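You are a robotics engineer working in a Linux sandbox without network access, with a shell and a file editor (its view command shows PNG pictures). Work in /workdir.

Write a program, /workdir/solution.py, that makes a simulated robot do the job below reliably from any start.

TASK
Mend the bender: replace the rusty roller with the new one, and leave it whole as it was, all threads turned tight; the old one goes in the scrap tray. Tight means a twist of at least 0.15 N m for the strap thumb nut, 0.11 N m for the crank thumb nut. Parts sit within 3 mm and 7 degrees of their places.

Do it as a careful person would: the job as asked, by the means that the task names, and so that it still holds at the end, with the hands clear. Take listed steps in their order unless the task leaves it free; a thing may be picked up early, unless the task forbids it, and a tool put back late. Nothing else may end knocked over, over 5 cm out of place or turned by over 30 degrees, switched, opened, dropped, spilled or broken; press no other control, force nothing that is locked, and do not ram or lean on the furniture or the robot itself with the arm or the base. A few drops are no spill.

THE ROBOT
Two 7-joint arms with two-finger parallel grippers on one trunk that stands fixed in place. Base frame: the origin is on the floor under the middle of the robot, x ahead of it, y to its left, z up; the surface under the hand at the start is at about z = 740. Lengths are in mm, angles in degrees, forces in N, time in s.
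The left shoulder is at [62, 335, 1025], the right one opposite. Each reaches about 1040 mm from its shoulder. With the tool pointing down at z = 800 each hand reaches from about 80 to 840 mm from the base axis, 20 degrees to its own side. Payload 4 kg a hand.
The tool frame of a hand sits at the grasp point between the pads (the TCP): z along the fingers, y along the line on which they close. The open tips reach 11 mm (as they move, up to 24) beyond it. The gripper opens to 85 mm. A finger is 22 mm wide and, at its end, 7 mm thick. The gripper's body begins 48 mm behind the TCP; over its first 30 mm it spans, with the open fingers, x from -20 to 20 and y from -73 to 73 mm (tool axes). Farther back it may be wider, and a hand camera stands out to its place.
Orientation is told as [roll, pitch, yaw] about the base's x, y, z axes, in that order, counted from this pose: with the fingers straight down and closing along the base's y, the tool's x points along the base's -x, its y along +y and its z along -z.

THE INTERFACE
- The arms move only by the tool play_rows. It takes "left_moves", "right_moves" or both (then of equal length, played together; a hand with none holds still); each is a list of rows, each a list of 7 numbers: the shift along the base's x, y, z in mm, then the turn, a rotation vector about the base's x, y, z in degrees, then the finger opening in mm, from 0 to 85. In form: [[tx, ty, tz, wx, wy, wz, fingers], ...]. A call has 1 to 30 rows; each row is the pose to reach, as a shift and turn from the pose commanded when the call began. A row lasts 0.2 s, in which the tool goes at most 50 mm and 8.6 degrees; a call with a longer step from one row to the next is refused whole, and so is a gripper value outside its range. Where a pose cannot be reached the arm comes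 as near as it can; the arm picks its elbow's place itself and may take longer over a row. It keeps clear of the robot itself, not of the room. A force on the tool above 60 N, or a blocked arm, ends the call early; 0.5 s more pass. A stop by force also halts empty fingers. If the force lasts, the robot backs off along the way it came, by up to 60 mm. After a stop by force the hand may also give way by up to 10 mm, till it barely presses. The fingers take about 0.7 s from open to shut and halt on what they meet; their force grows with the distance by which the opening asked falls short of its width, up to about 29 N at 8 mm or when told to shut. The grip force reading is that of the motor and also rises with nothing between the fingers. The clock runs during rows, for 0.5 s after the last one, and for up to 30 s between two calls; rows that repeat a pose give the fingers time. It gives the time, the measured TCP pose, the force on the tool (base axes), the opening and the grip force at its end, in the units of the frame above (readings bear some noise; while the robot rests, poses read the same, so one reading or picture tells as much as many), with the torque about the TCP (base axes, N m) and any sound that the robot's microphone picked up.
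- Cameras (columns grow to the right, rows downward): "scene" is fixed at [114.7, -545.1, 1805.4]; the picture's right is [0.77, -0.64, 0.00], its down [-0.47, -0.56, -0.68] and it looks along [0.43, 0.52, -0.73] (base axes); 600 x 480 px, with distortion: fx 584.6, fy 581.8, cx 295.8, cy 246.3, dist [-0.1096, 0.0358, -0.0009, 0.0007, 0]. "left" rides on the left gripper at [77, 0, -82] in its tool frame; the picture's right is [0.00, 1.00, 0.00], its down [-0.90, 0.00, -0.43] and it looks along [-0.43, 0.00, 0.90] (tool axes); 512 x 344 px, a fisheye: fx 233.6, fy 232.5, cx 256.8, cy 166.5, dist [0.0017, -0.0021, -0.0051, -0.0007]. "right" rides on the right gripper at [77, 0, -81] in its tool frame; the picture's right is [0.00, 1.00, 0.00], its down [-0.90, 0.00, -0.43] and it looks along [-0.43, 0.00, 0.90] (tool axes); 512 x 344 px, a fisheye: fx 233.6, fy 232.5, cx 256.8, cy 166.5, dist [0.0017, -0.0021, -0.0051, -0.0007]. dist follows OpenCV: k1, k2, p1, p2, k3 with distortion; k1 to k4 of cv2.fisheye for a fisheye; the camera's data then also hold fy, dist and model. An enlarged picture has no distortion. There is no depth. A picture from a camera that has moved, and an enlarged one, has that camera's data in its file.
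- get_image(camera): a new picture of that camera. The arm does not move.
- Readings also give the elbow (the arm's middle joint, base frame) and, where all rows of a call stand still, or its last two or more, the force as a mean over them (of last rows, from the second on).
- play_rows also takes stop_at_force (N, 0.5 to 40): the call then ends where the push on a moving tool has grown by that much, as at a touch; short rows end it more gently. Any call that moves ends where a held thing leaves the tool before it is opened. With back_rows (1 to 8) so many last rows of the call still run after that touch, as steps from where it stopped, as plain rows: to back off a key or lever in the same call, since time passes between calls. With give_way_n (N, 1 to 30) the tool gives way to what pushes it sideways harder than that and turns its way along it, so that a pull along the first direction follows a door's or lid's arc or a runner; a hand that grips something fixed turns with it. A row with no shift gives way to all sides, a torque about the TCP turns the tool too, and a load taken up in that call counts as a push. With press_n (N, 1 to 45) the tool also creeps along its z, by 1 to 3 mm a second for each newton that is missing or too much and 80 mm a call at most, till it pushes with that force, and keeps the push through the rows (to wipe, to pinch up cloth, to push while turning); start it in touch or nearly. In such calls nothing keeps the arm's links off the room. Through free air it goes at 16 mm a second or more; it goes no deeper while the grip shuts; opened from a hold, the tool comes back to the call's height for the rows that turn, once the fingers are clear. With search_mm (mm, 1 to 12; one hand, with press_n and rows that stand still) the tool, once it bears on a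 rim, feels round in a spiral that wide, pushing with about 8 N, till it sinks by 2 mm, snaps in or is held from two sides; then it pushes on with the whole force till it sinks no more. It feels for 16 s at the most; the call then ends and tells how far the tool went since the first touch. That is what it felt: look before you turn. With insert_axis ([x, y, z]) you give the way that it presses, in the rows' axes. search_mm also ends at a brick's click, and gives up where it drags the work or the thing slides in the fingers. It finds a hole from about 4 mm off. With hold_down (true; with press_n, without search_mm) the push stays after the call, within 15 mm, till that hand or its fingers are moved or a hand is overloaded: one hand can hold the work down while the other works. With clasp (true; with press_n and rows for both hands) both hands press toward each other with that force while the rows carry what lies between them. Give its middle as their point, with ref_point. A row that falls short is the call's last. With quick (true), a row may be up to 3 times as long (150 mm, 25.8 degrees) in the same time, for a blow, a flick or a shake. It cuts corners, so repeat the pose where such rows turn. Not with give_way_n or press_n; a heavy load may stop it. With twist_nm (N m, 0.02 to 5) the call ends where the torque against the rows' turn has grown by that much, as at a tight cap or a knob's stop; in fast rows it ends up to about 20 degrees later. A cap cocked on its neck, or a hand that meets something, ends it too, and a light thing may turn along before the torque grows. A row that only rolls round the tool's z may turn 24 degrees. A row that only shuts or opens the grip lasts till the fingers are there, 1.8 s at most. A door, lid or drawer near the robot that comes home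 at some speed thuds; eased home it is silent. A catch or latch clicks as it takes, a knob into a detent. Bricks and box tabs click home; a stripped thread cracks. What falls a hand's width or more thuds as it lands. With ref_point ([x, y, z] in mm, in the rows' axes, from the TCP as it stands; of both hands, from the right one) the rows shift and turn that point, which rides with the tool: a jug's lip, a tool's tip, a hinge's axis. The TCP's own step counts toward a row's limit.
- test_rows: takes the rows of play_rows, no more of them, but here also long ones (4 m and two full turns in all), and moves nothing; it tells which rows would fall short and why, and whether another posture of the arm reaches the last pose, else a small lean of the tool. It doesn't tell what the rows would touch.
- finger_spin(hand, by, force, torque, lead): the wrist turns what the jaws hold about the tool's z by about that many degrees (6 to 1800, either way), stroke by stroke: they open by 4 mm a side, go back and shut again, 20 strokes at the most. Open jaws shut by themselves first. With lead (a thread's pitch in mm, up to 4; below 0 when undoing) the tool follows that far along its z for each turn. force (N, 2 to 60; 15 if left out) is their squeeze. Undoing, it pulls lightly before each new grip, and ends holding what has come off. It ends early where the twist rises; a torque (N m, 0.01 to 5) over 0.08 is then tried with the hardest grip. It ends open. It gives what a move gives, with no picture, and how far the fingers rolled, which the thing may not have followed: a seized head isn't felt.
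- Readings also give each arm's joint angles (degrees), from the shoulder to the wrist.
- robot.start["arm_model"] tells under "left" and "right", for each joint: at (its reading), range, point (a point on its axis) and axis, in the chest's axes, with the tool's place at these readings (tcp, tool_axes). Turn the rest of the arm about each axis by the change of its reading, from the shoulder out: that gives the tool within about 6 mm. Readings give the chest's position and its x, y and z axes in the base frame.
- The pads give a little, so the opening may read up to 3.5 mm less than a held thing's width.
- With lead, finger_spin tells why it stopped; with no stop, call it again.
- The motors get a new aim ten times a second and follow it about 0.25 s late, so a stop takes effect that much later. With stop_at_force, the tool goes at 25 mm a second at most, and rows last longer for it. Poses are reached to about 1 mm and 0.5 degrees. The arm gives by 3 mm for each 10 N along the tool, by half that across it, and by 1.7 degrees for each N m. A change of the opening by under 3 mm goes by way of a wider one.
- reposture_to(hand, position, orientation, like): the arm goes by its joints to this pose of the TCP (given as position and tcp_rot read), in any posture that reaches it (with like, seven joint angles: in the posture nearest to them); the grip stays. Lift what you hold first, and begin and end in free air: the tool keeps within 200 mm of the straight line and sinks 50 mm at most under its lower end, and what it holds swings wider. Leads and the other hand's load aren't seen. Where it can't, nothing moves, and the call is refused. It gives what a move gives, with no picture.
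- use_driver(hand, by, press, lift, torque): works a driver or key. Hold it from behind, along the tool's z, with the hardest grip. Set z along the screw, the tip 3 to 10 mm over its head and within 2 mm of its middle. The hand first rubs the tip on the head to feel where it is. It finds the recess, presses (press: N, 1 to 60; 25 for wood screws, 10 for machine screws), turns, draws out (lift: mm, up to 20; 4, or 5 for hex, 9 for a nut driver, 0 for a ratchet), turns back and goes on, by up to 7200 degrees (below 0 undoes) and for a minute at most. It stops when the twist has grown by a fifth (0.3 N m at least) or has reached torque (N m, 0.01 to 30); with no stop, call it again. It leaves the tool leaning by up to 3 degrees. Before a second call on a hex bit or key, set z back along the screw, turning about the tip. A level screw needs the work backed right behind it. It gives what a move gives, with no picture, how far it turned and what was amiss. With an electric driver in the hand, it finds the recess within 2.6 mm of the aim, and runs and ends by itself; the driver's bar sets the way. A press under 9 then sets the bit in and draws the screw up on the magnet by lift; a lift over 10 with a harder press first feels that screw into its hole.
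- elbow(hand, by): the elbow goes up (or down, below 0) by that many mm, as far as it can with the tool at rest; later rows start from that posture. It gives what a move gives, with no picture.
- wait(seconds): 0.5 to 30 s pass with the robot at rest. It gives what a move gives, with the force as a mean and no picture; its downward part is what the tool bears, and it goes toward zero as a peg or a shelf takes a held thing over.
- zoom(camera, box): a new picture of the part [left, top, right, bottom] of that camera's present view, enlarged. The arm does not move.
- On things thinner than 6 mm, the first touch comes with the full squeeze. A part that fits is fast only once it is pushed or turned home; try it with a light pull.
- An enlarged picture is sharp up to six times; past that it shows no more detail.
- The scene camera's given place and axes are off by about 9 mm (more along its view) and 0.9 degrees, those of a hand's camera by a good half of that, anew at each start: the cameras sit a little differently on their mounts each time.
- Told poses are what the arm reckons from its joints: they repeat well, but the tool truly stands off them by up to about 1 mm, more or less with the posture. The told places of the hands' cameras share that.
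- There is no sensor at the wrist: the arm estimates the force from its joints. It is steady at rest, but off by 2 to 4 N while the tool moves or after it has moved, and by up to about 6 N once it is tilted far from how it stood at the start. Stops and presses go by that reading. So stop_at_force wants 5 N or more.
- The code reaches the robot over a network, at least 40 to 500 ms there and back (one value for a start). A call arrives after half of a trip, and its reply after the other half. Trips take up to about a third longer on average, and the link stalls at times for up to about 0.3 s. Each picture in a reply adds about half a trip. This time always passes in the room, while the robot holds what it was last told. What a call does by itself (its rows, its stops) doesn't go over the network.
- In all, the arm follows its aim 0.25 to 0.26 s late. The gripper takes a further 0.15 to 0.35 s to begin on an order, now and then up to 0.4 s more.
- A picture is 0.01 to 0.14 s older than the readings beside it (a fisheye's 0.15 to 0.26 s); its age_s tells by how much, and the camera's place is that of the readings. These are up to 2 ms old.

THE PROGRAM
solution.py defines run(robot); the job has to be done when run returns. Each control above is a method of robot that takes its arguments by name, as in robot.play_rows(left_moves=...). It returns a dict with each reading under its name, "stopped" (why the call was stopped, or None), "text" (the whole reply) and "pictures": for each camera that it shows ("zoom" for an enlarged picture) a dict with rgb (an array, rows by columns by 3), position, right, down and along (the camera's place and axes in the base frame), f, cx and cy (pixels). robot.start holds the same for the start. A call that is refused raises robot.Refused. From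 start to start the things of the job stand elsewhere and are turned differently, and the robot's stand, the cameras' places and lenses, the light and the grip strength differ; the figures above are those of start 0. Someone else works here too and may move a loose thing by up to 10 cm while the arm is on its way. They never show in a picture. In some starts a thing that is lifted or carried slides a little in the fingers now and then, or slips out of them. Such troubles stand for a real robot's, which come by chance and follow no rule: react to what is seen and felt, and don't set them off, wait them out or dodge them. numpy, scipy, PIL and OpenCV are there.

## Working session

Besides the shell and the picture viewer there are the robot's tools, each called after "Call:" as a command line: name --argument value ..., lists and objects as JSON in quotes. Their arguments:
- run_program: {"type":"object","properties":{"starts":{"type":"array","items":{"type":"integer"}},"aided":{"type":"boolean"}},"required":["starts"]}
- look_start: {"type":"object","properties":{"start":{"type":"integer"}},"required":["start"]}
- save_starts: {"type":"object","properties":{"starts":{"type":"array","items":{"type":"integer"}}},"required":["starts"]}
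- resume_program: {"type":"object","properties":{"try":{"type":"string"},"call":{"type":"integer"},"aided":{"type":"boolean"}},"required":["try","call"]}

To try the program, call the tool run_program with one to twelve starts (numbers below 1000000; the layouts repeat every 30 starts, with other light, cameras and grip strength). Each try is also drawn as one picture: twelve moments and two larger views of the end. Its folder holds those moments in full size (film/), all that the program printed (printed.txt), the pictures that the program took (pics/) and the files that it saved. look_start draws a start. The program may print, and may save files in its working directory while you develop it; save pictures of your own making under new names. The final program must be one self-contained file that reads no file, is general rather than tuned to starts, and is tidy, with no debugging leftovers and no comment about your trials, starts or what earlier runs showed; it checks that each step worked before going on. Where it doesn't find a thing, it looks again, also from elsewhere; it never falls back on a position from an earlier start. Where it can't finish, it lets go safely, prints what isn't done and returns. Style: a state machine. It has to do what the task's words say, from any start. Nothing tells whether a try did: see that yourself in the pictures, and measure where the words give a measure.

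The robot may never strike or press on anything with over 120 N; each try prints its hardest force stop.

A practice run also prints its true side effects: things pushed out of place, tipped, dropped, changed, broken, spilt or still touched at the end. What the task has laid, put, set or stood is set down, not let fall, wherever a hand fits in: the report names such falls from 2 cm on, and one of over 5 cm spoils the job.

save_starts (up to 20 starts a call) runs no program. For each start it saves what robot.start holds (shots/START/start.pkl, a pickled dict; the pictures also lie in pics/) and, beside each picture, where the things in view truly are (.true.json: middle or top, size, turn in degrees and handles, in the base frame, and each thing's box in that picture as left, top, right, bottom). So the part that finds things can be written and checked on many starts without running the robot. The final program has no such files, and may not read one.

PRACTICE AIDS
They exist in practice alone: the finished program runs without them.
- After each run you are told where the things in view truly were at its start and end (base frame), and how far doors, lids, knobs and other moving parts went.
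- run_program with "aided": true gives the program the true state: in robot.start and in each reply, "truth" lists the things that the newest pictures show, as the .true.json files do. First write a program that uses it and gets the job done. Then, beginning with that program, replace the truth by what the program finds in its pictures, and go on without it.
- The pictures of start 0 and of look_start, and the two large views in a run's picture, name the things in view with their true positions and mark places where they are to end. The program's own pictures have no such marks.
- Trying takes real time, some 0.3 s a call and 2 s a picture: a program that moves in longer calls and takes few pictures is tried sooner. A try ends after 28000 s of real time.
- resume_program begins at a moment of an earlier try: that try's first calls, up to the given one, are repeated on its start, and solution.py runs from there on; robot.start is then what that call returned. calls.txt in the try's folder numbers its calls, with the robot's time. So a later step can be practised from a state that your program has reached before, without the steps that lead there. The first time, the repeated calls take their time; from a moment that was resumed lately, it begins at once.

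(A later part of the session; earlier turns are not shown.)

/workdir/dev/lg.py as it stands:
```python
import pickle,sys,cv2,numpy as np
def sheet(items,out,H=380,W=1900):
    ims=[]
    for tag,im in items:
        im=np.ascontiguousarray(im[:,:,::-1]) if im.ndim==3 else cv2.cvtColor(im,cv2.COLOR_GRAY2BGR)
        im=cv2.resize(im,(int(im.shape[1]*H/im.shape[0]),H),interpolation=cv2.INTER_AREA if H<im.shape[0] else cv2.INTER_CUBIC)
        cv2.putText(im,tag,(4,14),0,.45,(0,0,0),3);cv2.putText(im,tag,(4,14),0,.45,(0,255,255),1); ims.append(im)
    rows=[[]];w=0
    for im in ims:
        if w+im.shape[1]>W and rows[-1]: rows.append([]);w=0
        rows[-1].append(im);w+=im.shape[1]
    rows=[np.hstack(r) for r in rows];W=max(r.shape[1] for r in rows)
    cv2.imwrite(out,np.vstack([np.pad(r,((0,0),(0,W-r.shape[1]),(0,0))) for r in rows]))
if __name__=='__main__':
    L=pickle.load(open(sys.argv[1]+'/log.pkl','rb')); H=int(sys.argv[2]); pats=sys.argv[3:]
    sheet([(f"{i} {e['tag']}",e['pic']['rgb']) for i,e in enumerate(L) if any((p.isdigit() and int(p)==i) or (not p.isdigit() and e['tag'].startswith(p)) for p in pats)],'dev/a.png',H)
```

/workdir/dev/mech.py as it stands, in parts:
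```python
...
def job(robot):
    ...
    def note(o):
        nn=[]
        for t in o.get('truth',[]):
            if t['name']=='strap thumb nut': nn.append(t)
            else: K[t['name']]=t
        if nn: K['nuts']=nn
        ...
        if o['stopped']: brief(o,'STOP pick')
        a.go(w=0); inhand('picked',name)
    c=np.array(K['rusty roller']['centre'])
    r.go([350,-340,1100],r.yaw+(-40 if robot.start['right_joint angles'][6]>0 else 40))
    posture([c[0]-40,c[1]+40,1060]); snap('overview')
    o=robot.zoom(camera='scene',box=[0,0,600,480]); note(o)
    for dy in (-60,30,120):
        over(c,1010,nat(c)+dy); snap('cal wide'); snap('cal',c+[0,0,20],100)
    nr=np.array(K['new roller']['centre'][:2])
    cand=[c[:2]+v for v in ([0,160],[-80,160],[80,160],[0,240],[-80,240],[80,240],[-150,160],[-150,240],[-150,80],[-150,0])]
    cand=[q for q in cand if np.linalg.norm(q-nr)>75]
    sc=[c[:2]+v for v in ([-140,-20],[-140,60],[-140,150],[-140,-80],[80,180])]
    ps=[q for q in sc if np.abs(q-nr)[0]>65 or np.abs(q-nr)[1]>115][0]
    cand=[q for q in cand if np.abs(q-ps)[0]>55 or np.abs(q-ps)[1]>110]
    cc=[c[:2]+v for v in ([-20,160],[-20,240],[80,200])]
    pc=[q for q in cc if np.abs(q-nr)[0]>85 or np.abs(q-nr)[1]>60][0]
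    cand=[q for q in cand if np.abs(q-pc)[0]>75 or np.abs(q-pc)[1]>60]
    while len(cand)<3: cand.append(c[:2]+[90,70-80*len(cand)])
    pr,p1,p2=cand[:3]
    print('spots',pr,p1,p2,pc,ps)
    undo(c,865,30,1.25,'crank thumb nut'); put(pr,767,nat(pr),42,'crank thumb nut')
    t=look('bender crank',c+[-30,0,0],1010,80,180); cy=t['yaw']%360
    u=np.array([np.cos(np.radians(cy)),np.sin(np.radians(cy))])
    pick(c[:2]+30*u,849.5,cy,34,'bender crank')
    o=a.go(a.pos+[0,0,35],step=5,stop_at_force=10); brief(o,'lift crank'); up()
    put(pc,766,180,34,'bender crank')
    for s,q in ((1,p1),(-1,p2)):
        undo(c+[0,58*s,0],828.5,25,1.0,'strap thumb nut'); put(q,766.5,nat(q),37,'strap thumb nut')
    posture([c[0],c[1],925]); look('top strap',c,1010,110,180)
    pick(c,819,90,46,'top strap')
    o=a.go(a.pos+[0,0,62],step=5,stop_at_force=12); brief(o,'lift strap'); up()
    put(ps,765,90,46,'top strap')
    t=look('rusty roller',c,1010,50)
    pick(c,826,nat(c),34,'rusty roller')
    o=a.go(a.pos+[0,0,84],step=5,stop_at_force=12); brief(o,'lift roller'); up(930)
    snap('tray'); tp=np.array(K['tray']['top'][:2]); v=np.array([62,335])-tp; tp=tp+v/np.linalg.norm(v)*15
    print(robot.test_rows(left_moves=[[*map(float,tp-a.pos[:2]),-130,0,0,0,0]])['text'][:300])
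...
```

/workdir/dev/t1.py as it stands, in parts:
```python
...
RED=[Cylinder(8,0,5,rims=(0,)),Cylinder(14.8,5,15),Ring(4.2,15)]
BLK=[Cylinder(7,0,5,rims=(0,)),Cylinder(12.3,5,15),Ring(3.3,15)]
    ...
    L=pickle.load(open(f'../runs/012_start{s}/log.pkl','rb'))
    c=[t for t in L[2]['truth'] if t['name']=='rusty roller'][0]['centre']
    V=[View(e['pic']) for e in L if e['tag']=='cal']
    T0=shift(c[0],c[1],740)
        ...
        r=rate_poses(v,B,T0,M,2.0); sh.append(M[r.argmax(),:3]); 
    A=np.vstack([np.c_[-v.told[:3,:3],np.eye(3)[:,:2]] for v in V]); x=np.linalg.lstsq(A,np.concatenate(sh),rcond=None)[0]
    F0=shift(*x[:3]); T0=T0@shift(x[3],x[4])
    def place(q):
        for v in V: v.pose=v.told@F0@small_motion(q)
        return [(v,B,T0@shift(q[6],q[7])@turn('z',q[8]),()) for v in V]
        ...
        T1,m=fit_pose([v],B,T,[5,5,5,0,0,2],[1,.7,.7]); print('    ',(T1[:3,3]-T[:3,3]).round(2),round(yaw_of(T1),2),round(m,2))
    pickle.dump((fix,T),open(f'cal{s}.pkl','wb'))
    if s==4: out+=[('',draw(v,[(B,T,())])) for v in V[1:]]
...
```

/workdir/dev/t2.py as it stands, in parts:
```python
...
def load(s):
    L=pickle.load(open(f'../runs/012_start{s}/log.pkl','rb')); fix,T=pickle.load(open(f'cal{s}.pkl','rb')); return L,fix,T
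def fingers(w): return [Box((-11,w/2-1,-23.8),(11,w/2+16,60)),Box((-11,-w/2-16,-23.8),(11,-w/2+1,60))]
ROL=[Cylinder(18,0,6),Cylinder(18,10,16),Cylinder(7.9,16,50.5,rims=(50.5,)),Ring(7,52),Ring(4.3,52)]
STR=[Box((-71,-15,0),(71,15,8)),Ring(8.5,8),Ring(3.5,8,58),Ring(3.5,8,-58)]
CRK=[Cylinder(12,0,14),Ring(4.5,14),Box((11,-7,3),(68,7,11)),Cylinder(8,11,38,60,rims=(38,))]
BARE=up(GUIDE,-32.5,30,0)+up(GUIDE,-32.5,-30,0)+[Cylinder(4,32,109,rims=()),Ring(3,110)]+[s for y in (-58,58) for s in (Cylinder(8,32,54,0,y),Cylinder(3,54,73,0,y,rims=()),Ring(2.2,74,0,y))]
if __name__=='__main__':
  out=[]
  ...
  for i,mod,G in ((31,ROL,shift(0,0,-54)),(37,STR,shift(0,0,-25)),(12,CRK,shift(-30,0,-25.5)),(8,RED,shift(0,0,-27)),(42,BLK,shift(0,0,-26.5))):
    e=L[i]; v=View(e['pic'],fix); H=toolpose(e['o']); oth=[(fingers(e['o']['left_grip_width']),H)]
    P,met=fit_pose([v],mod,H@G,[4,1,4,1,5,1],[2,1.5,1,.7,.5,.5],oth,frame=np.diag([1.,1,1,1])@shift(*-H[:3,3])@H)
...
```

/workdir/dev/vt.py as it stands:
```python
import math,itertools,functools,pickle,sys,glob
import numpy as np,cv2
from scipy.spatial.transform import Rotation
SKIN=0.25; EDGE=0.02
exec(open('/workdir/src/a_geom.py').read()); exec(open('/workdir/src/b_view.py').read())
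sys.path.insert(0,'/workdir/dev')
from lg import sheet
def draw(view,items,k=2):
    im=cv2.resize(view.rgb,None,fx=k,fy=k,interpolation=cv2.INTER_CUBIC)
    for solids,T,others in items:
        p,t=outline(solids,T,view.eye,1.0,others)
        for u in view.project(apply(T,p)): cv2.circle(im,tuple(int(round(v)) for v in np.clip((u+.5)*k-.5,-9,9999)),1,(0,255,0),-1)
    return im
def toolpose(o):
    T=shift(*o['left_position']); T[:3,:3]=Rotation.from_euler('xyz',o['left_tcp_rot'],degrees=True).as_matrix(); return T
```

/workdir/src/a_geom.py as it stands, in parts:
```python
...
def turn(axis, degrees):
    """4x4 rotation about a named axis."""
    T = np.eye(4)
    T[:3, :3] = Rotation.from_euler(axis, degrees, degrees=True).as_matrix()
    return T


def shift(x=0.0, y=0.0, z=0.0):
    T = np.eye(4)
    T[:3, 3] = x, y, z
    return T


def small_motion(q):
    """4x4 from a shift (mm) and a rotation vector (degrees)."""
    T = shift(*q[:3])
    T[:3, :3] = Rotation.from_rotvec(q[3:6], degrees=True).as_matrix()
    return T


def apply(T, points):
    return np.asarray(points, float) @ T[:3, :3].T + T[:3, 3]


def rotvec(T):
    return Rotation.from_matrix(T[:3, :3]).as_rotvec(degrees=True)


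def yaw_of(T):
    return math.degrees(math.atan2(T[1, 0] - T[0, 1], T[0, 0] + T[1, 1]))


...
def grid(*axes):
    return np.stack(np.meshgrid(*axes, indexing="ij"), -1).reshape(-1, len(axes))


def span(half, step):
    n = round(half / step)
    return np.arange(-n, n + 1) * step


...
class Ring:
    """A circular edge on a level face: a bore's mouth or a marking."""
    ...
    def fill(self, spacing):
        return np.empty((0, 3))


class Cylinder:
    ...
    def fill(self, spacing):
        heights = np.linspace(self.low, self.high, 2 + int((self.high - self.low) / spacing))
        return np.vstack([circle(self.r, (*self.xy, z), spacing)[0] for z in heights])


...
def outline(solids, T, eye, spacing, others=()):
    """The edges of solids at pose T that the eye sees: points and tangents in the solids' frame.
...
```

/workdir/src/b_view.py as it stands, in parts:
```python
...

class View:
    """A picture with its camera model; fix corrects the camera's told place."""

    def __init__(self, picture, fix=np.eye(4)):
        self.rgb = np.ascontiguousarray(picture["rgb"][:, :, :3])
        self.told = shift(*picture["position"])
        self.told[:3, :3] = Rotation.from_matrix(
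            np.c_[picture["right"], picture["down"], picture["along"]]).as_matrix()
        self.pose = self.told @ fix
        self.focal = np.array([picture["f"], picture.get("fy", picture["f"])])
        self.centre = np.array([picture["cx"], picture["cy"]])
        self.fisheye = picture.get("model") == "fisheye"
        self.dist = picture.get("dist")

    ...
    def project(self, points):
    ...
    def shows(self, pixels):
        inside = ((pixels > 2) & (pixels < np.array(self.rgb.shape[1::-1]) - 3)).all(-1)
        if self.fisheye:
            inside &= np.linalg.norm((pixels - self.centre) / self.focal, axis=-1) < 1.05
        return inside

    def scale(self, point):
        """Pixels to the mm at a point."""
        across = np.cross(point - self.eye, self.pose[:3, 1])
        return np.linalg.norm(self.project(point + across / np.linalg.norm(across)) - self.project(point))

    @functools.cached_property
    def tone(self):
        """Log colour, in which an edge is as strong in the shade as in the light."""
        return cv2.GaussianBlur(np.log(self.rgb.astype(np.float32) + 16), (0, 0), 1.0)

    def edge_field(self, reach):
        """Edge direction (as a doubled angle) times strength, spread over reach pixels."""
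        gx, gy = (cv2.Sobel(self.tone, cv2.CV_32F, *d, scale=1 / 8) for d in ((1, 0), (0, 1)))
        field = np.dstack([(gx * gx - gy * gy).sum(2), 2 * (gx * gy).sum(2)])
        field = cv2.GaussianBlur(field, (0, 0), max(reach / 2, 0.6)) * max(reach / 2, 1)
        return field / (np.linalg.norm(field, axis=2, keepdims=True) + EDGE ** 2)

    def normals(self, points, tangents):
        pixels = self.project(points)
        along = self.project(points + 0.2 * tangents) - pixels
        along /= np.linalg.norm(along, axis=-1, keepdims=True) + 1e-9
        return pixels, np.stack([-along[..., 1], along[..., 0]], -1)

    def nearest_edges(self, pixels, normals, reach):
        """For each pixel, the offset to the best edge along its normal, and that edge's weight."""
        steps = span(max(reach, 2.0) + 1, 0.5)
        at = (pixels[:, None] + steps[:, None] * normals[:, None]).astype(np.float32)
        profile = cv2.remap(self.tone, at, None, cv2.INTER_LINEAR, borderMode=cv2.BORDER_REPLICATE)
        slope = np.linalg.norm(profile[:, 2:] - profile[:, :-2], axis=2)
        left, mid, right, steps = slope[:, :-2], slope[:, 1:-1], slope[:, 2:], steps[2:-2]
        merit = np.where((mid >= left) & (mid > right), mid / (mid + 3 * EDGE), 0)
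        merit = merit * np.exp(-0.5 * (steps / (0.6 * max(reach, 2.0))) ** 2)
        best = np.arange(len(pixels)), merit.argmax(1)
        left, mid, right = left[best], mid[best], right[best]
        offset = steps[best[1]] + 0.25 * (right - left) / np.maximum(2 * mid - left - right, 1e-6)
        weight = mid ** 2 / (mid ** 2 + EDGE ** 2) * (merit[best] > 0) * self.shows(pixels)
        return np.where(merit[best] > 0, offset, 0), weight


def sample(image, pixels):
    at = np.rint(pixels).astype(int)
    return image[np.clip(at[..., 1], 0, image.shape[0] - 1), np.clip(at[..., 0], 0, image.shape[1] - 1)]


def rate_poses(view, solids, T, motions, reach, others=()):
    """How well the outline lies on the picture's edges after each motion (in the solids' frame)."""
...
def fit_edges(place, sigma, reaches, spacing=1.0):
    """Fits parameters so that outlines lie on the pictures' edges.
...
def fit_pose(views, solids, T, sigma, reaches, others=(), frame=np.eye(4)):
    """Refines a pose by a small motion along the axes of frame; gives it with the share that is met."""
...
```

View /workdir/dev/a.png

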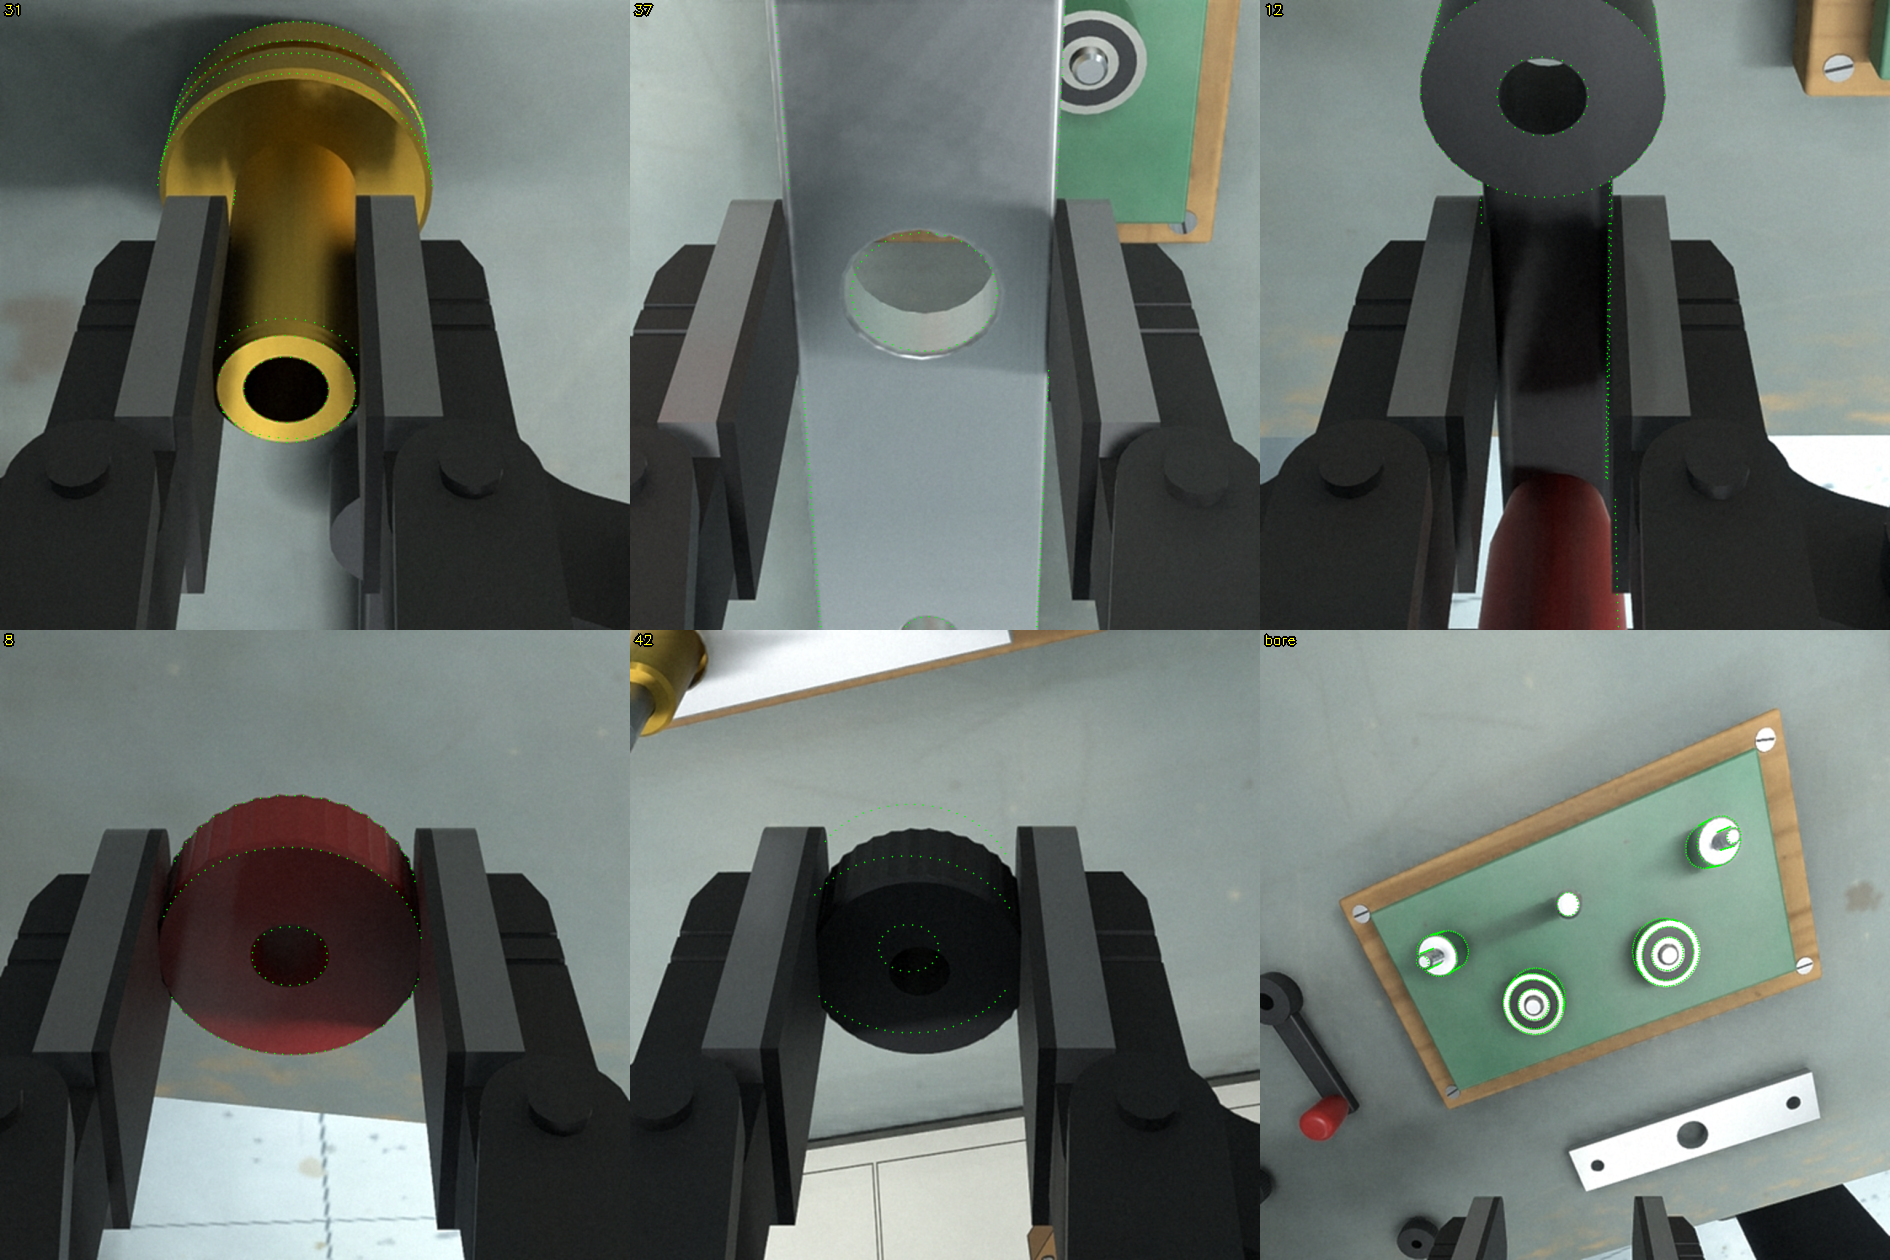

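```bash
cd /workdir && python3 - <<'E'
import re
s=open('src/b_view.py').read()
a=s.index("    def nearest_edges"); b=s.index("def sample")
s=s[:a]+'''    def nearest_edges(self, pixels, normals, reach):
        """For each pixel, the offset to the best edge along its normal, and that edge's weight."""
        reach = max(reach, 2.0)
        steps, along = span(reach + 1, 0.5), normals[:, ::-1] * (1, -1)
        at = pixels[:, None] + steps[:, None] * normals[:, None]
        profile = np.mean([cv2.remap(self.smooth, (at + k * along[:, None]).astype(np.float32), None,
                                     cv2.INTER_LINEAR, borderMode=cv2.BORDER_REPLICATE)
                           for k in span(3, 1.5)], 0)
        slope = np.linalg.norm(profile[:, 2:] - profile[:, :-2], axis=2)
        left, mid, right, steps = slope[:, :-2], slope[:, 1:-1], slope[:, 2:], steps[2:-2]
        contrast = mid / (profile[:, 2:-2].mean(2) + DARK)
        merit = np.where((mid >= left) & (mid > right), contrast / (contrast + 3 * EDGE), 0)
        merit = merit * np.exp(-0.5 * (steps / (0.6 * reach)) ** 2)
        best = np.arange(len(pixels)), merit.argmax(1)
        left, mid, right, contrast = left[best], mid[best], right[best], contrast[best]
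        offset = steps[best[1]] + 0.25 * (right - left) / np.maximum(2 * mid - left - right, 1e-6)
        weight = contrast ** 2 / (contrast ** 2 + EDGE ** 2) * (merit[best] > 0)
        return np.where(merit[best] > 0, offset, 0), weight


'''+s[b:]
a=s.index("    @functools.cached_property\n    def tone"); b=s.index("    def edge_field")
s=s[:a]+'''    @functools.cached_property
    def smooth(self):
        return cv2.GaussianBlur(self.rgb.astype(np.float32), (0, 0), 0.9)

    @functools.cached_property
    def tone(self):
        """Log colour, in which an edge is as strong in the shade as in the light."""
        return np.log(self.smooth + DARK)

'''+s[b:]
open('src/b_view.py','w').write(s)
E
sed -i 's/SKIN=0.25; EDGE=0.02/SKIN=0.25; EDGE=0.025; DARK=25/' dev/vt.py
cd dev && python3 t1.py | grep -v '^   ' && cat > t3.py <<'E'
from t2 import *
import time
MOD={'crank thumb nut':(RED,27,7.5),'strap thumb nut':(BLK,26.5,7.5),'new roller':(ROL,54,26),'rusty roller':(ROL,54,26),'top strap':(STR,25,4),'bender crank':(CRK,25.5,20)}
def inhand(v,mod,H,G,w):
    oth=[(fingers(w),H)]
    M=grid(span(8,.75),[0],span(8,.75),[0],span(9,3),[0])
    r=rate_poses(v,mod,H@G,M,1.0,oth); k=r.argmax(); P=H@G@small_motion(M[k])
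    P,met=fit_pose([v],mod,P,[4,1,4,1,5,1],[1.5,1,.7,.5,.5,.5],oth,frame=shift(*-H[:3,3])@H)
    return P,met,r[k],oth
if __name__=='__main__':
 for s in (1,4,9):
  L,fix,T=load(s)
  for i,e in enumerate(L):
    if not e['tag'].startswith('hand') or e['tag'][5:] in('seated','touch'): continue
    H=toolpose(e['o']); w=e['o']['left_grip_width']
    ts=[t for t in e['truth'] if t['name'] in MOD]
    def sc(t):
        ww={'crank thumb nut':29,'strap thumb nut':24,'new roller':15.6,'rusty roller':14.4,'top strap':29.5,'bender crank':13.5}[t['name']]
        return np.linalg.norm(np.array(t['centre'])-H[:3,3]+[0,0,20])+abs(w-ww)*3
    t=min(ts,key=sc); mod,h,c=MOD[t['name']]
    if sc(t)>40 or mod is STR: continue
    G=shift(-30 if mod is CRK else 0,0,-h); v=View(e['pic'],fix); t0=time.time()
    P,met,r,oth=inhand(v,mod,H,G,w); g=np.linalg.inv(H)@P
    cen=apply(P,[29.5 if mod is CRK else 0,0,c]); d=(cen-t['centre'])@H[:3,:3]
    print(s,i,e['tag'][5:9],t['name'][:9],(g[:3,3]-G[:3,3]).round(1),rotvec(g)[1].round(1),'| err',d.round(1),t['tilt'],'met %.2f rate %.2f'%(met,r))
E
python3 t3.py
```

```text
1 [546.0, 110.0, 798.0] [544.85 109.96] -0.15 [ 7.98 -1.59 -3.54] [0.3  0.05 0.08] 0.78
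4 [546.0, 160.0, 798.0] [546.06 160.86] 0.21 [ 4.06 -1.51 -4.4 ] [ 0.36 -0.23 -0.01] 0.77
5 [496.0, 110.0, 798.0] [494.91 109.41] -0.05 [-2.5   1.05  4.73] [ 0.07  0.39 -0.25] 0.76
9 [446.0, 160.0, 798.0] [445.68 161.21] 0.03 [-4.64  0.1  -0.59] [-0.06 -0.32  0.01] 0.79
1 7 off crank thu [ 0.1 -0.9 -0.2] 1.3 | err [ 0.1 -0.4 -1.2] 0 met 0.98 rate 0.83
1 8 carr crank thu [ 2.4  0.1 -0.5] 1.0 | err [ 2.1  0.4 -1.1] 0 met 0.97 rate 0.94
1 11 pick bender cr [ 1.4  0.1 -0.4] 2.4 | err [ 1.9  0.3 -0.5] 3 met 0.84 rate 0.55
1 12 carr bender cr [ 0.1 -0.3 -1.3] 6.8 | err [ 1.7 -0.1  0.3] 7 met 0.89 rate 0.59
1 13 off strap thu [ 0.8 -0.4 -1.3] 1.5 | err [-0.1 -0.3 -1.6] 0 met 0.98 rate 0.93
1 14 carr strap thu [ 2.9 -0.3 -0.9] 1.3 | err [ 1.9 -0.1 -0.9] 0 met 0.96 rate 0.96
1 15 off strap thu [ 0.5 -0.6 -1.8] 1.6 | err [ 0.9 -1.  -0.7] 0 met 0.98 rate 0.90
1 16 carr strap thu [ 2.1 -0.2 -1.8] 1.3 | err [ 2.4 -0.4 -1.4] 0 met 0.95 rate 0.93
1 23 pick rusty rol [-0.1  0.4  1.3] -0.8 | err [0.6 0.6 1.3] 0 met 0.78 rate 0.75
1 25 carr rusty rol [-0.1  0.9 -2.2] -0.8 | err [0.6 0.3 0.6] 0 met 0.83 rate 0.87
1 31 pick new rolle [1.5 0.3 0.3] -0.4 | err [1.3 0.2 0.1] 0 met 0.75 rate 0.94
1 41 pick strap thu [ 2.  -0.3 -0.6] 1.3 | err [ 2.  -0.4 -1.6] 1 met 0.96 rate 0.90
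1 42 befo strap thu [ 0.9 -0.6 -0.6] 1.5 | err [ 0.8 -0.4 -1.4] 1 met 0.98 rate 0.92
1 47 pick strap thu [ 2.  -0.1 -1.1] 1.5 | err [ 2.1 -0.3 -0.6] 0 met 0.98 rate 0.93
1 48 befo strap thu [-0.7 -1.   0.5] 2.7 | err [-0.8 -0.7 -0.2] 0 met 0.95 rate 0.80
1 53 pick bender cr [ 2.   0.1 -0.9] 0.9 | err [1.8 0.3 0.1] 3 met 0.88 rate 0.58
1 54 befo bender cr [ 1.6  0.3 -0.4] 2.3 | err [ 2.  -0.4 -0.2] 3 met 0.93 rate 0.61
1 58 pick crank thu [ 2.2  0.1 -2.5] -1.5 | err [ 2.3 -0.  -1.4] 0 met 0.93 rate 0.94
1 59 befo crank thu [-0.6 -1.  -1. ] 1.7 | err [ 0.3 -0.3 -0.2] 0 met 0.97 rate 0.84
4 7 off crank thu [ 2.2  1.  -1. ] 0.8 | err [ 2.1  0.7 -0.9] 0 met 0.97 rate 0.91
4 8 carr crank thu [ 0.6 -0.3 -0.6] 0.8 | err [ 1.5  0.4 -0.7] 0 met 0.98 rate 0.94
4 11 pick bender cr [-0.4 -0.5  0.8] 3.6 | err [ 0.3 -0.6 -0.3] 2 met 0.86 rate 0.52
4 12 carr bender cr [ 0.2 -1.4  0.8] 2.8 | err [ 0.2 -0.1 -0. ] 3 met 0.91 rate 0.45
4 13 off strap thu [ 6.5  0.4 -5.3] -4.6 | err [ 5.1 -0.2 -6.1] 0 met 0.79 rate 0.83
4 14 carr strap thu [ 1.7 -0.4 -1.5] -2.3 | err [ 1.8  0.  -1.8] 0 met 0.96 rate 0.91
4 15 off strap thu [ 6.7  0.8 -6.6] -3.0 | err [ 5.9 -0.1 -6.9] 0 met 0.81 rate 0.79
4 16 carr strap thu [ 0.8 -0.6  1.6] 0.7 | err [ 1.3  0.1 -1.5] 0 met 0.99 rate 0.94
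4 23 pick rusty rol [-0.5 -0.7  2.5] -2.9 | err [-1.5 -0.6  3.1] 0 met 0.81 rate 0.73
4 25 carr rusty rol [ 0.2 -0.4  1.3] -1.5 | err [ 0.2 -0.2  1.8] 0 met 0.82 rate 0.89
4 31 pick new rolle [-0.2 -0.1  0.8] -0.5 | err [ 0.3 -0.1  0.1] 0 met 0.78 rate 0.95
4 32 befo new rolle [-0.6  0.1  0.2] -0.5 | err [ 0.3 -0.7  0.3] 0 met 0.78 rate 0.95
4 41 pick strap thu [ 1.1 -0.  -1.1] 1.8 | err [ 1.1 -0.1 -1.3] 1 met 0.97 rate 0.91
4 42 befo strap thu [ 4.6  0.6 -1.6] -0.1 | err [ 2.5  0.4 -2.2] 1 met 0.98 rate 0.92
4 47 pick strap thu [ 1.7 -0.7 -0.9] 1.3 | err [ 1.6 -0.5 -1.3] 1 met 0.97 rate 0.87
4 48 befo strap thu [ 6.6  0.6 -5.3] -1.3 | err [ 5.   0.6 -5.3] 1 met 0.73 rate 0.86
4 53 pick bender cr [-1.4 -0.7  0.5] 4.5 | err [-0.1 -0.8 -0.2] 3 met 0.94 rate 0.52
4 54 befo bender cr [ 1.5  0.5 -4.6] 2.7 | err [ 1.4 -0.1 -0.9] 6 met 0.81 rate 0.61
4 58 pick crank thu [ 0.6 -0.1 -0.9] 1.1 | err [ 1.2  0.1 -1. ] 1 met 0.97 rate 0.94
4 59 befo crank thu [ 2.9  0.9 -2.4] 0.2 | err [ 2.3  0.5 -2.2] 1 met 0.96 rate 0.92
9 7 off crank thu [ 0.3  1.  -0.8] 1.8 | err [ 0.1  1.5 -0.9] 0 met 0.98 rate 0.85
9 8 carr crank thu [ 2.1 -0.8 -1.9] 0.5 | err [ 2.7 -0.8 -2.2] 1 met 0.94 rate 0.92
9 11 pick bender cr [ 6.   0.7 -6.3] 10.2 | err [  9.    0.7 -11.2] 4 met 0.57 rate 0.41
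9 12 carr bender cr [ 0.3 -1.2  0.3] 3.3 | err [ 0.6 -1.  -0.1] 4 met 0.87 rate 0.41
9 13 off strap thu [ 0.9  1.2 -1.7] 1.7 | err [ 0.9  1.9 -1.4] 0 met 0.98 rate 0.80
9 14 carr strap thu [ 5.4 -0.2 -6.2] -2.4 | err [ 5.5 -0.6 -5.5] 0 met 0.79 rate 0.93
9 15 off strap thu [ 1.6  1.1 -2.4] 0.9 | err [ 1.3  1.4 -2.2] 0 met 0.97 rate 0.80
9 16 carr strap thu [ 2.  -0.8 -2.1] 0.3 | err [ 2.  -1.2 -2.2] 0 met 0.94 rate 0.87
9 23 pick rusty rol [ 6.7  0.1 -8.6] -9.8 | err [ 2.3  0.3 -9.3] 0 met 0.65 rate 0.67
9 25 carr rusty rol [ 1.2 -1.1  1.5] -0.7 | err [ 0.5 -1.1  1.1] 0 met 0.82 rate 0.81
9 31 pick new rolle [ 1.7 -0.5 -3.3] 3.8 | err [ 3.5 -0.1 -3.2] 0 met 0.68 rate 0.87
9 32 befo new rolle [ 3.  -0.5 -4.1] 2.0 | err [ 4.4 -0.1 -4.3] 0 met 0.66 rate 0.85
9 41 pick strap thu [ 2.  -0.4 -1.6] 1.2 | err [ 2.  -0.5 -1.9] 0 met 0.89 rate 0.82
9 42 befo strap thu [-2.1  0.7  2.5] 3.2 | err [-2.4  1.   2.6] 0 met 0.71 rate 0.73
9 47 pick strap thu [ 1.3 -0.7 -1.6] 0.9 | err [ 1.9 -0.5 -1.3] 0 met 0.91 rate 0.81
9 48 befo strap thu [ 1.2  1.  -1.9] 0.7 | err [ 1.2  1.2 -1.9] 0 met 0.96 rate 0.83
9 53 pick bender cr [ 3.7 -0.2 -3.1] -6.4 | err [ 0.4 -0.2  1.4] 3 met 0.68 rate 0.50
9 54 befo bender cr [ 1.2 -0.7 -0.5] 1.1 | err [ 0.8 -0.9 -0.1] 3 met 0.93 rate 0.53
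9 58 pick crank thu [ 0.9 -0.9 -1.1] 0.5 | err [ 1.3 -0.8 -1.4] 1 met 0.95 rate 0.87
9 59 befo crank thu [ 0.6  0.9 -1.7] 0.9 | err [ 0.6  1.  -1.7] 1 met 0.97 rate 0.89
```

```bash
cd /workdir/dev && python3 - <<'E'
from t2 import *
for s in (9,1):
  L,fix,T=load(s)
  for i in (0,2,4,6,7,8,13,14,31,42,47,48):
    e=L[i]; v=View(e['pic']); H=toolpose(e['o']); g=np.linalg.inv(H)@v.told
    print(s,i,e['tag'],round(yaw_of(H)),g[:3,3].round(2),rotvec(g).round(2),e['pic']['f'],e['pic']['cx'],e['pic']['cy'])
E
```

```text
9 0 overview 159 [-77.01  -1.03  81.53] [113.06 113.06  25.69] 233.6 256.8 166.5
9 2 cal 96 [-76.3   -0.24  81.47] [113.12 113.16  25.73] 451.2 258.3 435.4
9 4 cal -174 [-77.15  -0.73  81.8 ] [113.14 113.07  25.58] 451.2 258.3 435.4
9 6 cal -85 [-78.11   0.21  81.5 ] [113.14 113.14  25.5 ] 451.2 258.3 435.4
9 7 hand off -24 [-77.15   0.89  81.34] [113.19 113.2   25.51] 894.7 259.3 29.6
9 8 hand carried 178 [-76.81  -1.09  81.2 ] [113.09 113.09  25.64] 894.7 259.3 29.6
9 13 hand off -17 [-76.99   1.03  81.43] [113.27 113.21  25.52] 894.7 259.3 29.6
9 14 hand carried -170 [-77.4   -0.71  81.2 ] [113.09 113.13  25.54] 894.7 259.3 29.6
9 31 hand picked 171 [-76.98  -1.21  81.23] [113.04 113.13  25.73] 894.7 259.3 29.6
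9 42 hand before -17 [-77.07   1.02  81.57] [113.23 113.31  25.54] 894.7 259.3 29.6
9 47 hand picked -168 [-77.44  -0.9   81.53] [113.1  113.06  25.62] 894.7 259.3 29.6
9 48 hand before -31 [-77.55   0.89  81.53] [113.2  113.14  25.55] 894.7 259.3 29.6
1 0 overview 157 [-75.91   0.32  80.9 ] [113.16 113.11  25.68] 233.6 256.8 166.5
1 2 cal 95 [-76.8    0.75  81.93] [113.12 113.32  25.63] 451.2 258.3 435.4
1 4 cal -175 [-7.595e+01  8.000e-02  8.173e+01] [113.12 113.16  25.6 ] 451.2 261.3 435.7
1 6 cal -85 [-76.89  -0.75  81.57] [113.15 113.08  25.52] 451.2 258.3 435.4
1 7 hand off -25 [-77.62  -0.61  81.67] [113.15 113.17  25.52] 894.7 259.3 29.6
1 8 hand carried 174 [-75.68   0.31  81.63] [113.05 113.27  25.58] 894.7 259.3 29.6
1 13 hand off -19 [-77.65  -0.17  81.76] [113.13 113.22  25.53] 894.7 259.3 29.6
1 14 hand carried -178 [-75.76  -0.12  81.96] [113.16 113.14  25.67] 894.7 259.3 29.6
1 31 hand picked 139 [-76.15   0.45  81.4 ] [113.07 113.21  25.67] 894.7 259.3 29.6
1 42 hand before -19 [-77.22  -0.26  81.6 ] [113.16 113.2   25.46] 894.7 259.3 29.6
1 47 hand picked -178 [-76.24   0.16  81.4 ] [113.14 113.11  25.66] 894.7 259.3 29.6
1 48 hand before -30 [-77.64  -0.59  81.6 ] [113.11 112.99  25.49] 894.7 259.3 29.6
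```

```bash
cd /workdir && python3 - <<'E'
s=open('src/b_view.py').read()
a=s.index("class View"); b=s.index("        self.focal")
s=s[:a]+'''def told_camera(picture):
    pose = shift(*picture["position"])
    pose[:3, :3] = Rotation.from_matrix(np.c_[picture["right"], picture["down"], picture["along"]]).as_matrix()
    return pose


class View:
    """A picture of the hand's camera; mount is the camera's pose on the hand."""

    def __init__(self, picture, hand, mount):
        self.rgb = np.ascontiguousarray(picture["rgb"][:, :, :3])
        self.hand, self.pose = hand, hand @ mount
'''+s[b:]
open('src/b_view.py','w').write(s)
E
cd dev && python3 - <<'E'
s=open('t1.py').read()
s=s.replace("V=[View(e['pic']) for e in L if e['tag']=='cal']","C=np.linalg.inv(toolpose(L[0]['o']))@told_camera(L[0]['pic']); V=[View(e['pic'],toolpose(e['o']),C) for e in L if e['tag']=='cal']")
s=s.replace("-v.told[:3,:3]","-v.pose[:3,:3]").replace("v.told@F0@","v.hand@C@F0@").replace("pickle.dump((fix,T)","pickle.dump((C@fix,T)")
open('t1.py','w').write(s)
E
python3 t1.py | grep -v '^   '
cat > t4.py <<'E'
from t2 import *
def V(e,C): return View(e['pic'],toolpose(e['o']),C)
def dims(name,mod,rings,starts=(1,4,9)):
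    data=[]
    for s in starts:
        L,C,T=load(s)
        for i,e in enumerate(L):
            if e['tag']=='top '+name and i>28:
                H=toolpose(L[i+1]['o']); t=min([t for t in e['truth'] if t['name']==name],key=lambda t:np.linalg.norm(t['centre']-H[:3,3]))
                P=shift(*t['centre'][:2],740)
                if mod in(STR,CRK): P=P@turn('z',t['yaw'])
                if mod is CRK: P=P@shift(-29.5)@turn('y',3)
                v=V(e,C); P,m=fit_pose([v],mod,P,[3,3,0,0,0,2*(mod in(STR,CRK))],[2,1.5,1,.7,.5,.5]); 
                v2=V(L[i+1],C); oth=[(fingers(L[i+1]['o']['left_grip_width']),H)]
                P2,m2=fit_pose([v2],mod,P,[3,3,0,0,0,2*(mod in(STR,CRK))],[2,1.5,1,.7,.5,.5],oth); 
                print(s,name,(apply(P,[29.5*(mod is CRK),0,0])[:2]-t['centre'][:2]).round(1),'pick-top',((P2[:3,3]-P[:3,3])@H[:3,:3]).round(2),round(m,2),round(m2,2))
                data.append((v,P,())); data.append((v2,P@shift(*(np.linalg.inv(P)@H)[:3,1]*((P2[:3,3]-P[:3,3])@H[:3,1])),oth))
    items=[]
    for v,P,oth in data:
        for k,(r,z,x) in enumerate(rings):
            o=[(mod,P),*oth]; p,_=outline([Ring(r,z,x)],P,v.eye,.5,o)
            if v.shows(v.project(apply(P,p))).sum()>14: items.append((v,P,k,o))
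    def place(q):
        out=[]
        for v,P,k,o in items:
            r,z,x=rings[k]; S=shift(x,0,q[2*k+1])@np.diag([1+q[2*k]/r,1+q[2*k]/r,1,1])
            out.append((v,[Ring(r,z)],P@S,[(m,T) for m,T in o[1:]]+[(mod,P@S@shift(-x))]))
        return out
    q,m=fit_edges(place,[1]*2*len(rings),[.8,.6,.5,.4,.4],.5)
    print('  ==>',[(round(r+q[2*k],2),round(z+q[2*k+1],2)) for k,(r,z,x) in enumerate(rings)],round(m,2))
dims('crank thumb nut',RED,[(14.8,5,0),(14.8,15,0),(4.2,15,0)])
dims('strap thumb nut',BLK,[(12.3,5,0),(12.3,15,0),(3.3,15,0)])
dims('new roller',ROL,[(18,0,0),(18,6,0),(18,10,0),(18,16,0),(7.9,50.5,0),(7,52,0),(4.3,52,0)])
dims('bender crank',CRK,[(12,14,0),(4.5,14,0),(8,38,60)])
dims('top strap',STR,[(8.5,8,0),(3.5,8,58),(3.5,8,-58)])
E
python3 t4.py
```

```text
1 [546.0, 110.0, 798.0] [545.83 110.12] -0.11 [ 7.64 -2.05 -4.71] [ 0.39  0.06 -0.03] 0.8
4 [546.0, 160.0, 798.0] [545.32 159.98] 0.16 [ 5.11 -1.31 -3.8 ] [ 0.35 -0.2   0.13] 0.77
5 [496.0, 110.0, 798.0] [496.15 109.85] 0.11 [-3.02  0.49  4.54] [ 0.06  0.34 -0.42] 0.77
9 [446.0, 160.0, 798.0] [445.82 160.2 ] 0.06 [-3.44  0.03 -0.75] [ 0.06 -0.33 -0.01] 0.78
1 crank thumb nut [ 0.  -0.2] pick-top [ 0.56 -0.45 -0.  ] 0.99 0.94
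4 crank thumb nut [-1.1 -0.2] pick-top [0.33 0.3  0.  ] 0.99 0.96
9 crank thumb nut [-0.3  0.1] pick-top [0.09 0.56 0.  ] 0.98 0.93
  ==> [(np.float64(14.65), np.float64(5.39)), (np.float64(14.76), np.float64(14.98)), (np.float64(4.28), np.float64(15.43))] 0.96
1 strap thumb nut [ 0. -0.] pick-top [ 0.79 -0.24  0.  ] 1.0 0.96
1 strap thumb nut [-0.1 -0.2] pick-top [ 0.73 -0.52  0.  ] 1.0 0.98
4 strap thumb nut [-0.4 -0.1] pick-top [0.68 0.14 0.  ] 0.99 0.95
4 strap thumb nut [-1.  -0.1] pick-top [ 0.28  0.36 -0.  ] 0.99 0.97
9 strap thumb nut [-0.7 -0.3] pick-top [ 0.26  0.17 -0.  ] 0.99 0.9
9 strap thumb nut [-0.2 -0.7] pick-top [ 0.44 -0.23 -0.  ] 0.99 0.9
  ==> [(np.float64(12.31), np.float64(6.02)), (np.float64(12.3), np.float64(15.06)), (np.float64(3.29), np.float64(15.51))] 0.93
1 new roller [-0.3  0.1] pick-top [ 0.46 -0.43  0.  ] 0.99 0.73
4 new roller [-0.5 -0.4] pick-top [-0.21 -0.07 -0.  ] 0.97 0.79
9 new roller [-0.2 -0.1] pick-top [ 0.59  0.43 -0.  ] 0.9 0.72
  ==> [(np.float64(17.83), np.float64(0.3)), (np.float64(17.83), np.float64(6.48)), (np.float64(18.18), np.float64(9.72)), (np.float64(17.99), np.float64(15.29)), (np.float64(7.99), np.float64(50.73)), (np.float64(7.02), np.float64(52.5)), (np.float64(4.28), np.float64(52.52))] 0.91
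1 bender crank [0.8 0.3] pick-top [ 0.71  0.04 -0.  ] 0.8 0.88
4 bender crank [ 1.2 -0.2] pick-top [ 0.84  0.28 -0.  ] 0.79 0.9
9 bender crank [ 1.2 -0.2] pick-top [ 0.8  -0.07  0.  ] 0.72 0.87
  ==> [(np.float64(11.96), np.float64(15.15)), (np.float64(4.27), np.float64(15.11)), (np.float64(8.1), np.float64(37.87))] 0.8
1 top strap [-0.7  0.2] pick-top [ 0.2  -0.43 -0.  ] 0.58 0.89
4 top strap [-1.   0.4] pick-top [-1.09 -1.09  0.  ] 0.52 0.9
9 top strap [0.  0.1] pick-top [-0.16  0.39 -0.  ] 0.53 0.88
  ==> [(np.float64(8.76), np.float64(8.42)), (np.float64(3.72), np.float64(7.9)), (np.float64(3.74), np.float64(8.09))] 0.8
```

```bash
cd /workdir/dev && df -h /workdir | tail -1; du -sh ../runs; cat > t5.py <<'E'
from t2 import *
def V(e,C): return View(e['pic'],toolpose(e['o']),C)
def crop(im,v,P,pts,k,m=25):
    u=v.project(apply(P,pts))*k; a=np.maximum(u.min(0)-m,0).astype(int); b=(u.max(0)+m).astype(int); return im[a[1]:b[1],a[0]:b[0]]
out=[]
L,C,T=load(4)
v=V(L[35],C); t=[t for t in L[35]['truth'] if t['name']=='top strap'][0]
P,m=fit_pose([v],STR,shift(*t['centre'][:2],740)@turn('z',t['yaw']),[3,3,0,0,0,2],[2,1.5,1,.7,.5,.5]); out.append(('',crop(draw(v,[(STR,P,())],4),v,P,STR[0].fill(9),4)))
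v=V(L[27],C); t=[t for t in L[27]['truth'] if t['name']=='bender crank'][0]
P=shift(*t['centre'][:2],740.6)@turn('z',t['yaw'])@shift(-29.5)@turn('y',3)
v=V(L[52],C);P,m=fit_pose([v],CRK,P,[3,3,0,0,0,2],[2,1.5,1,.7,.5,.5]); pts=np.vstack([s.fill(9) for s in CRK]); out.append(('',crop(draw(v,[(CRK,P,())],4),v,P,pts,4)))
v=V(L[27],C); out.append(('',crop(draw(v,[(CRK,P,())],6),v,P,pts,6)))
v=V(L[22],C); out.append(('',draw(v,[(BARE,T,())],2)[300:,:]))
v=V(L[4],C); PL=[Box((-60,-92,20),(28,92,32)),Box((-72,-103,0),(38,103,20))]; out.append(('',draw(v,[(B+PL,T,())],2)[200:900]))
v=V(L[3],C); t=[t for t in L[3]['truth'] if t['name']=='scrap tray'][0];P=shift(*t['centre'][:2],740)@turn('z',t['yaw']); TR=[Box((-55,-55,0),(55,55,30))]; out.append(('',crop(draw(v,[(TR,P,())],6),v,P,TR[0].fill(50),6)))
sheet(out,'a.png',520)
E
python3 t5.py
```

```text
/dev/vda        252G  1.8G   80G   3% /
324M	../runs
```

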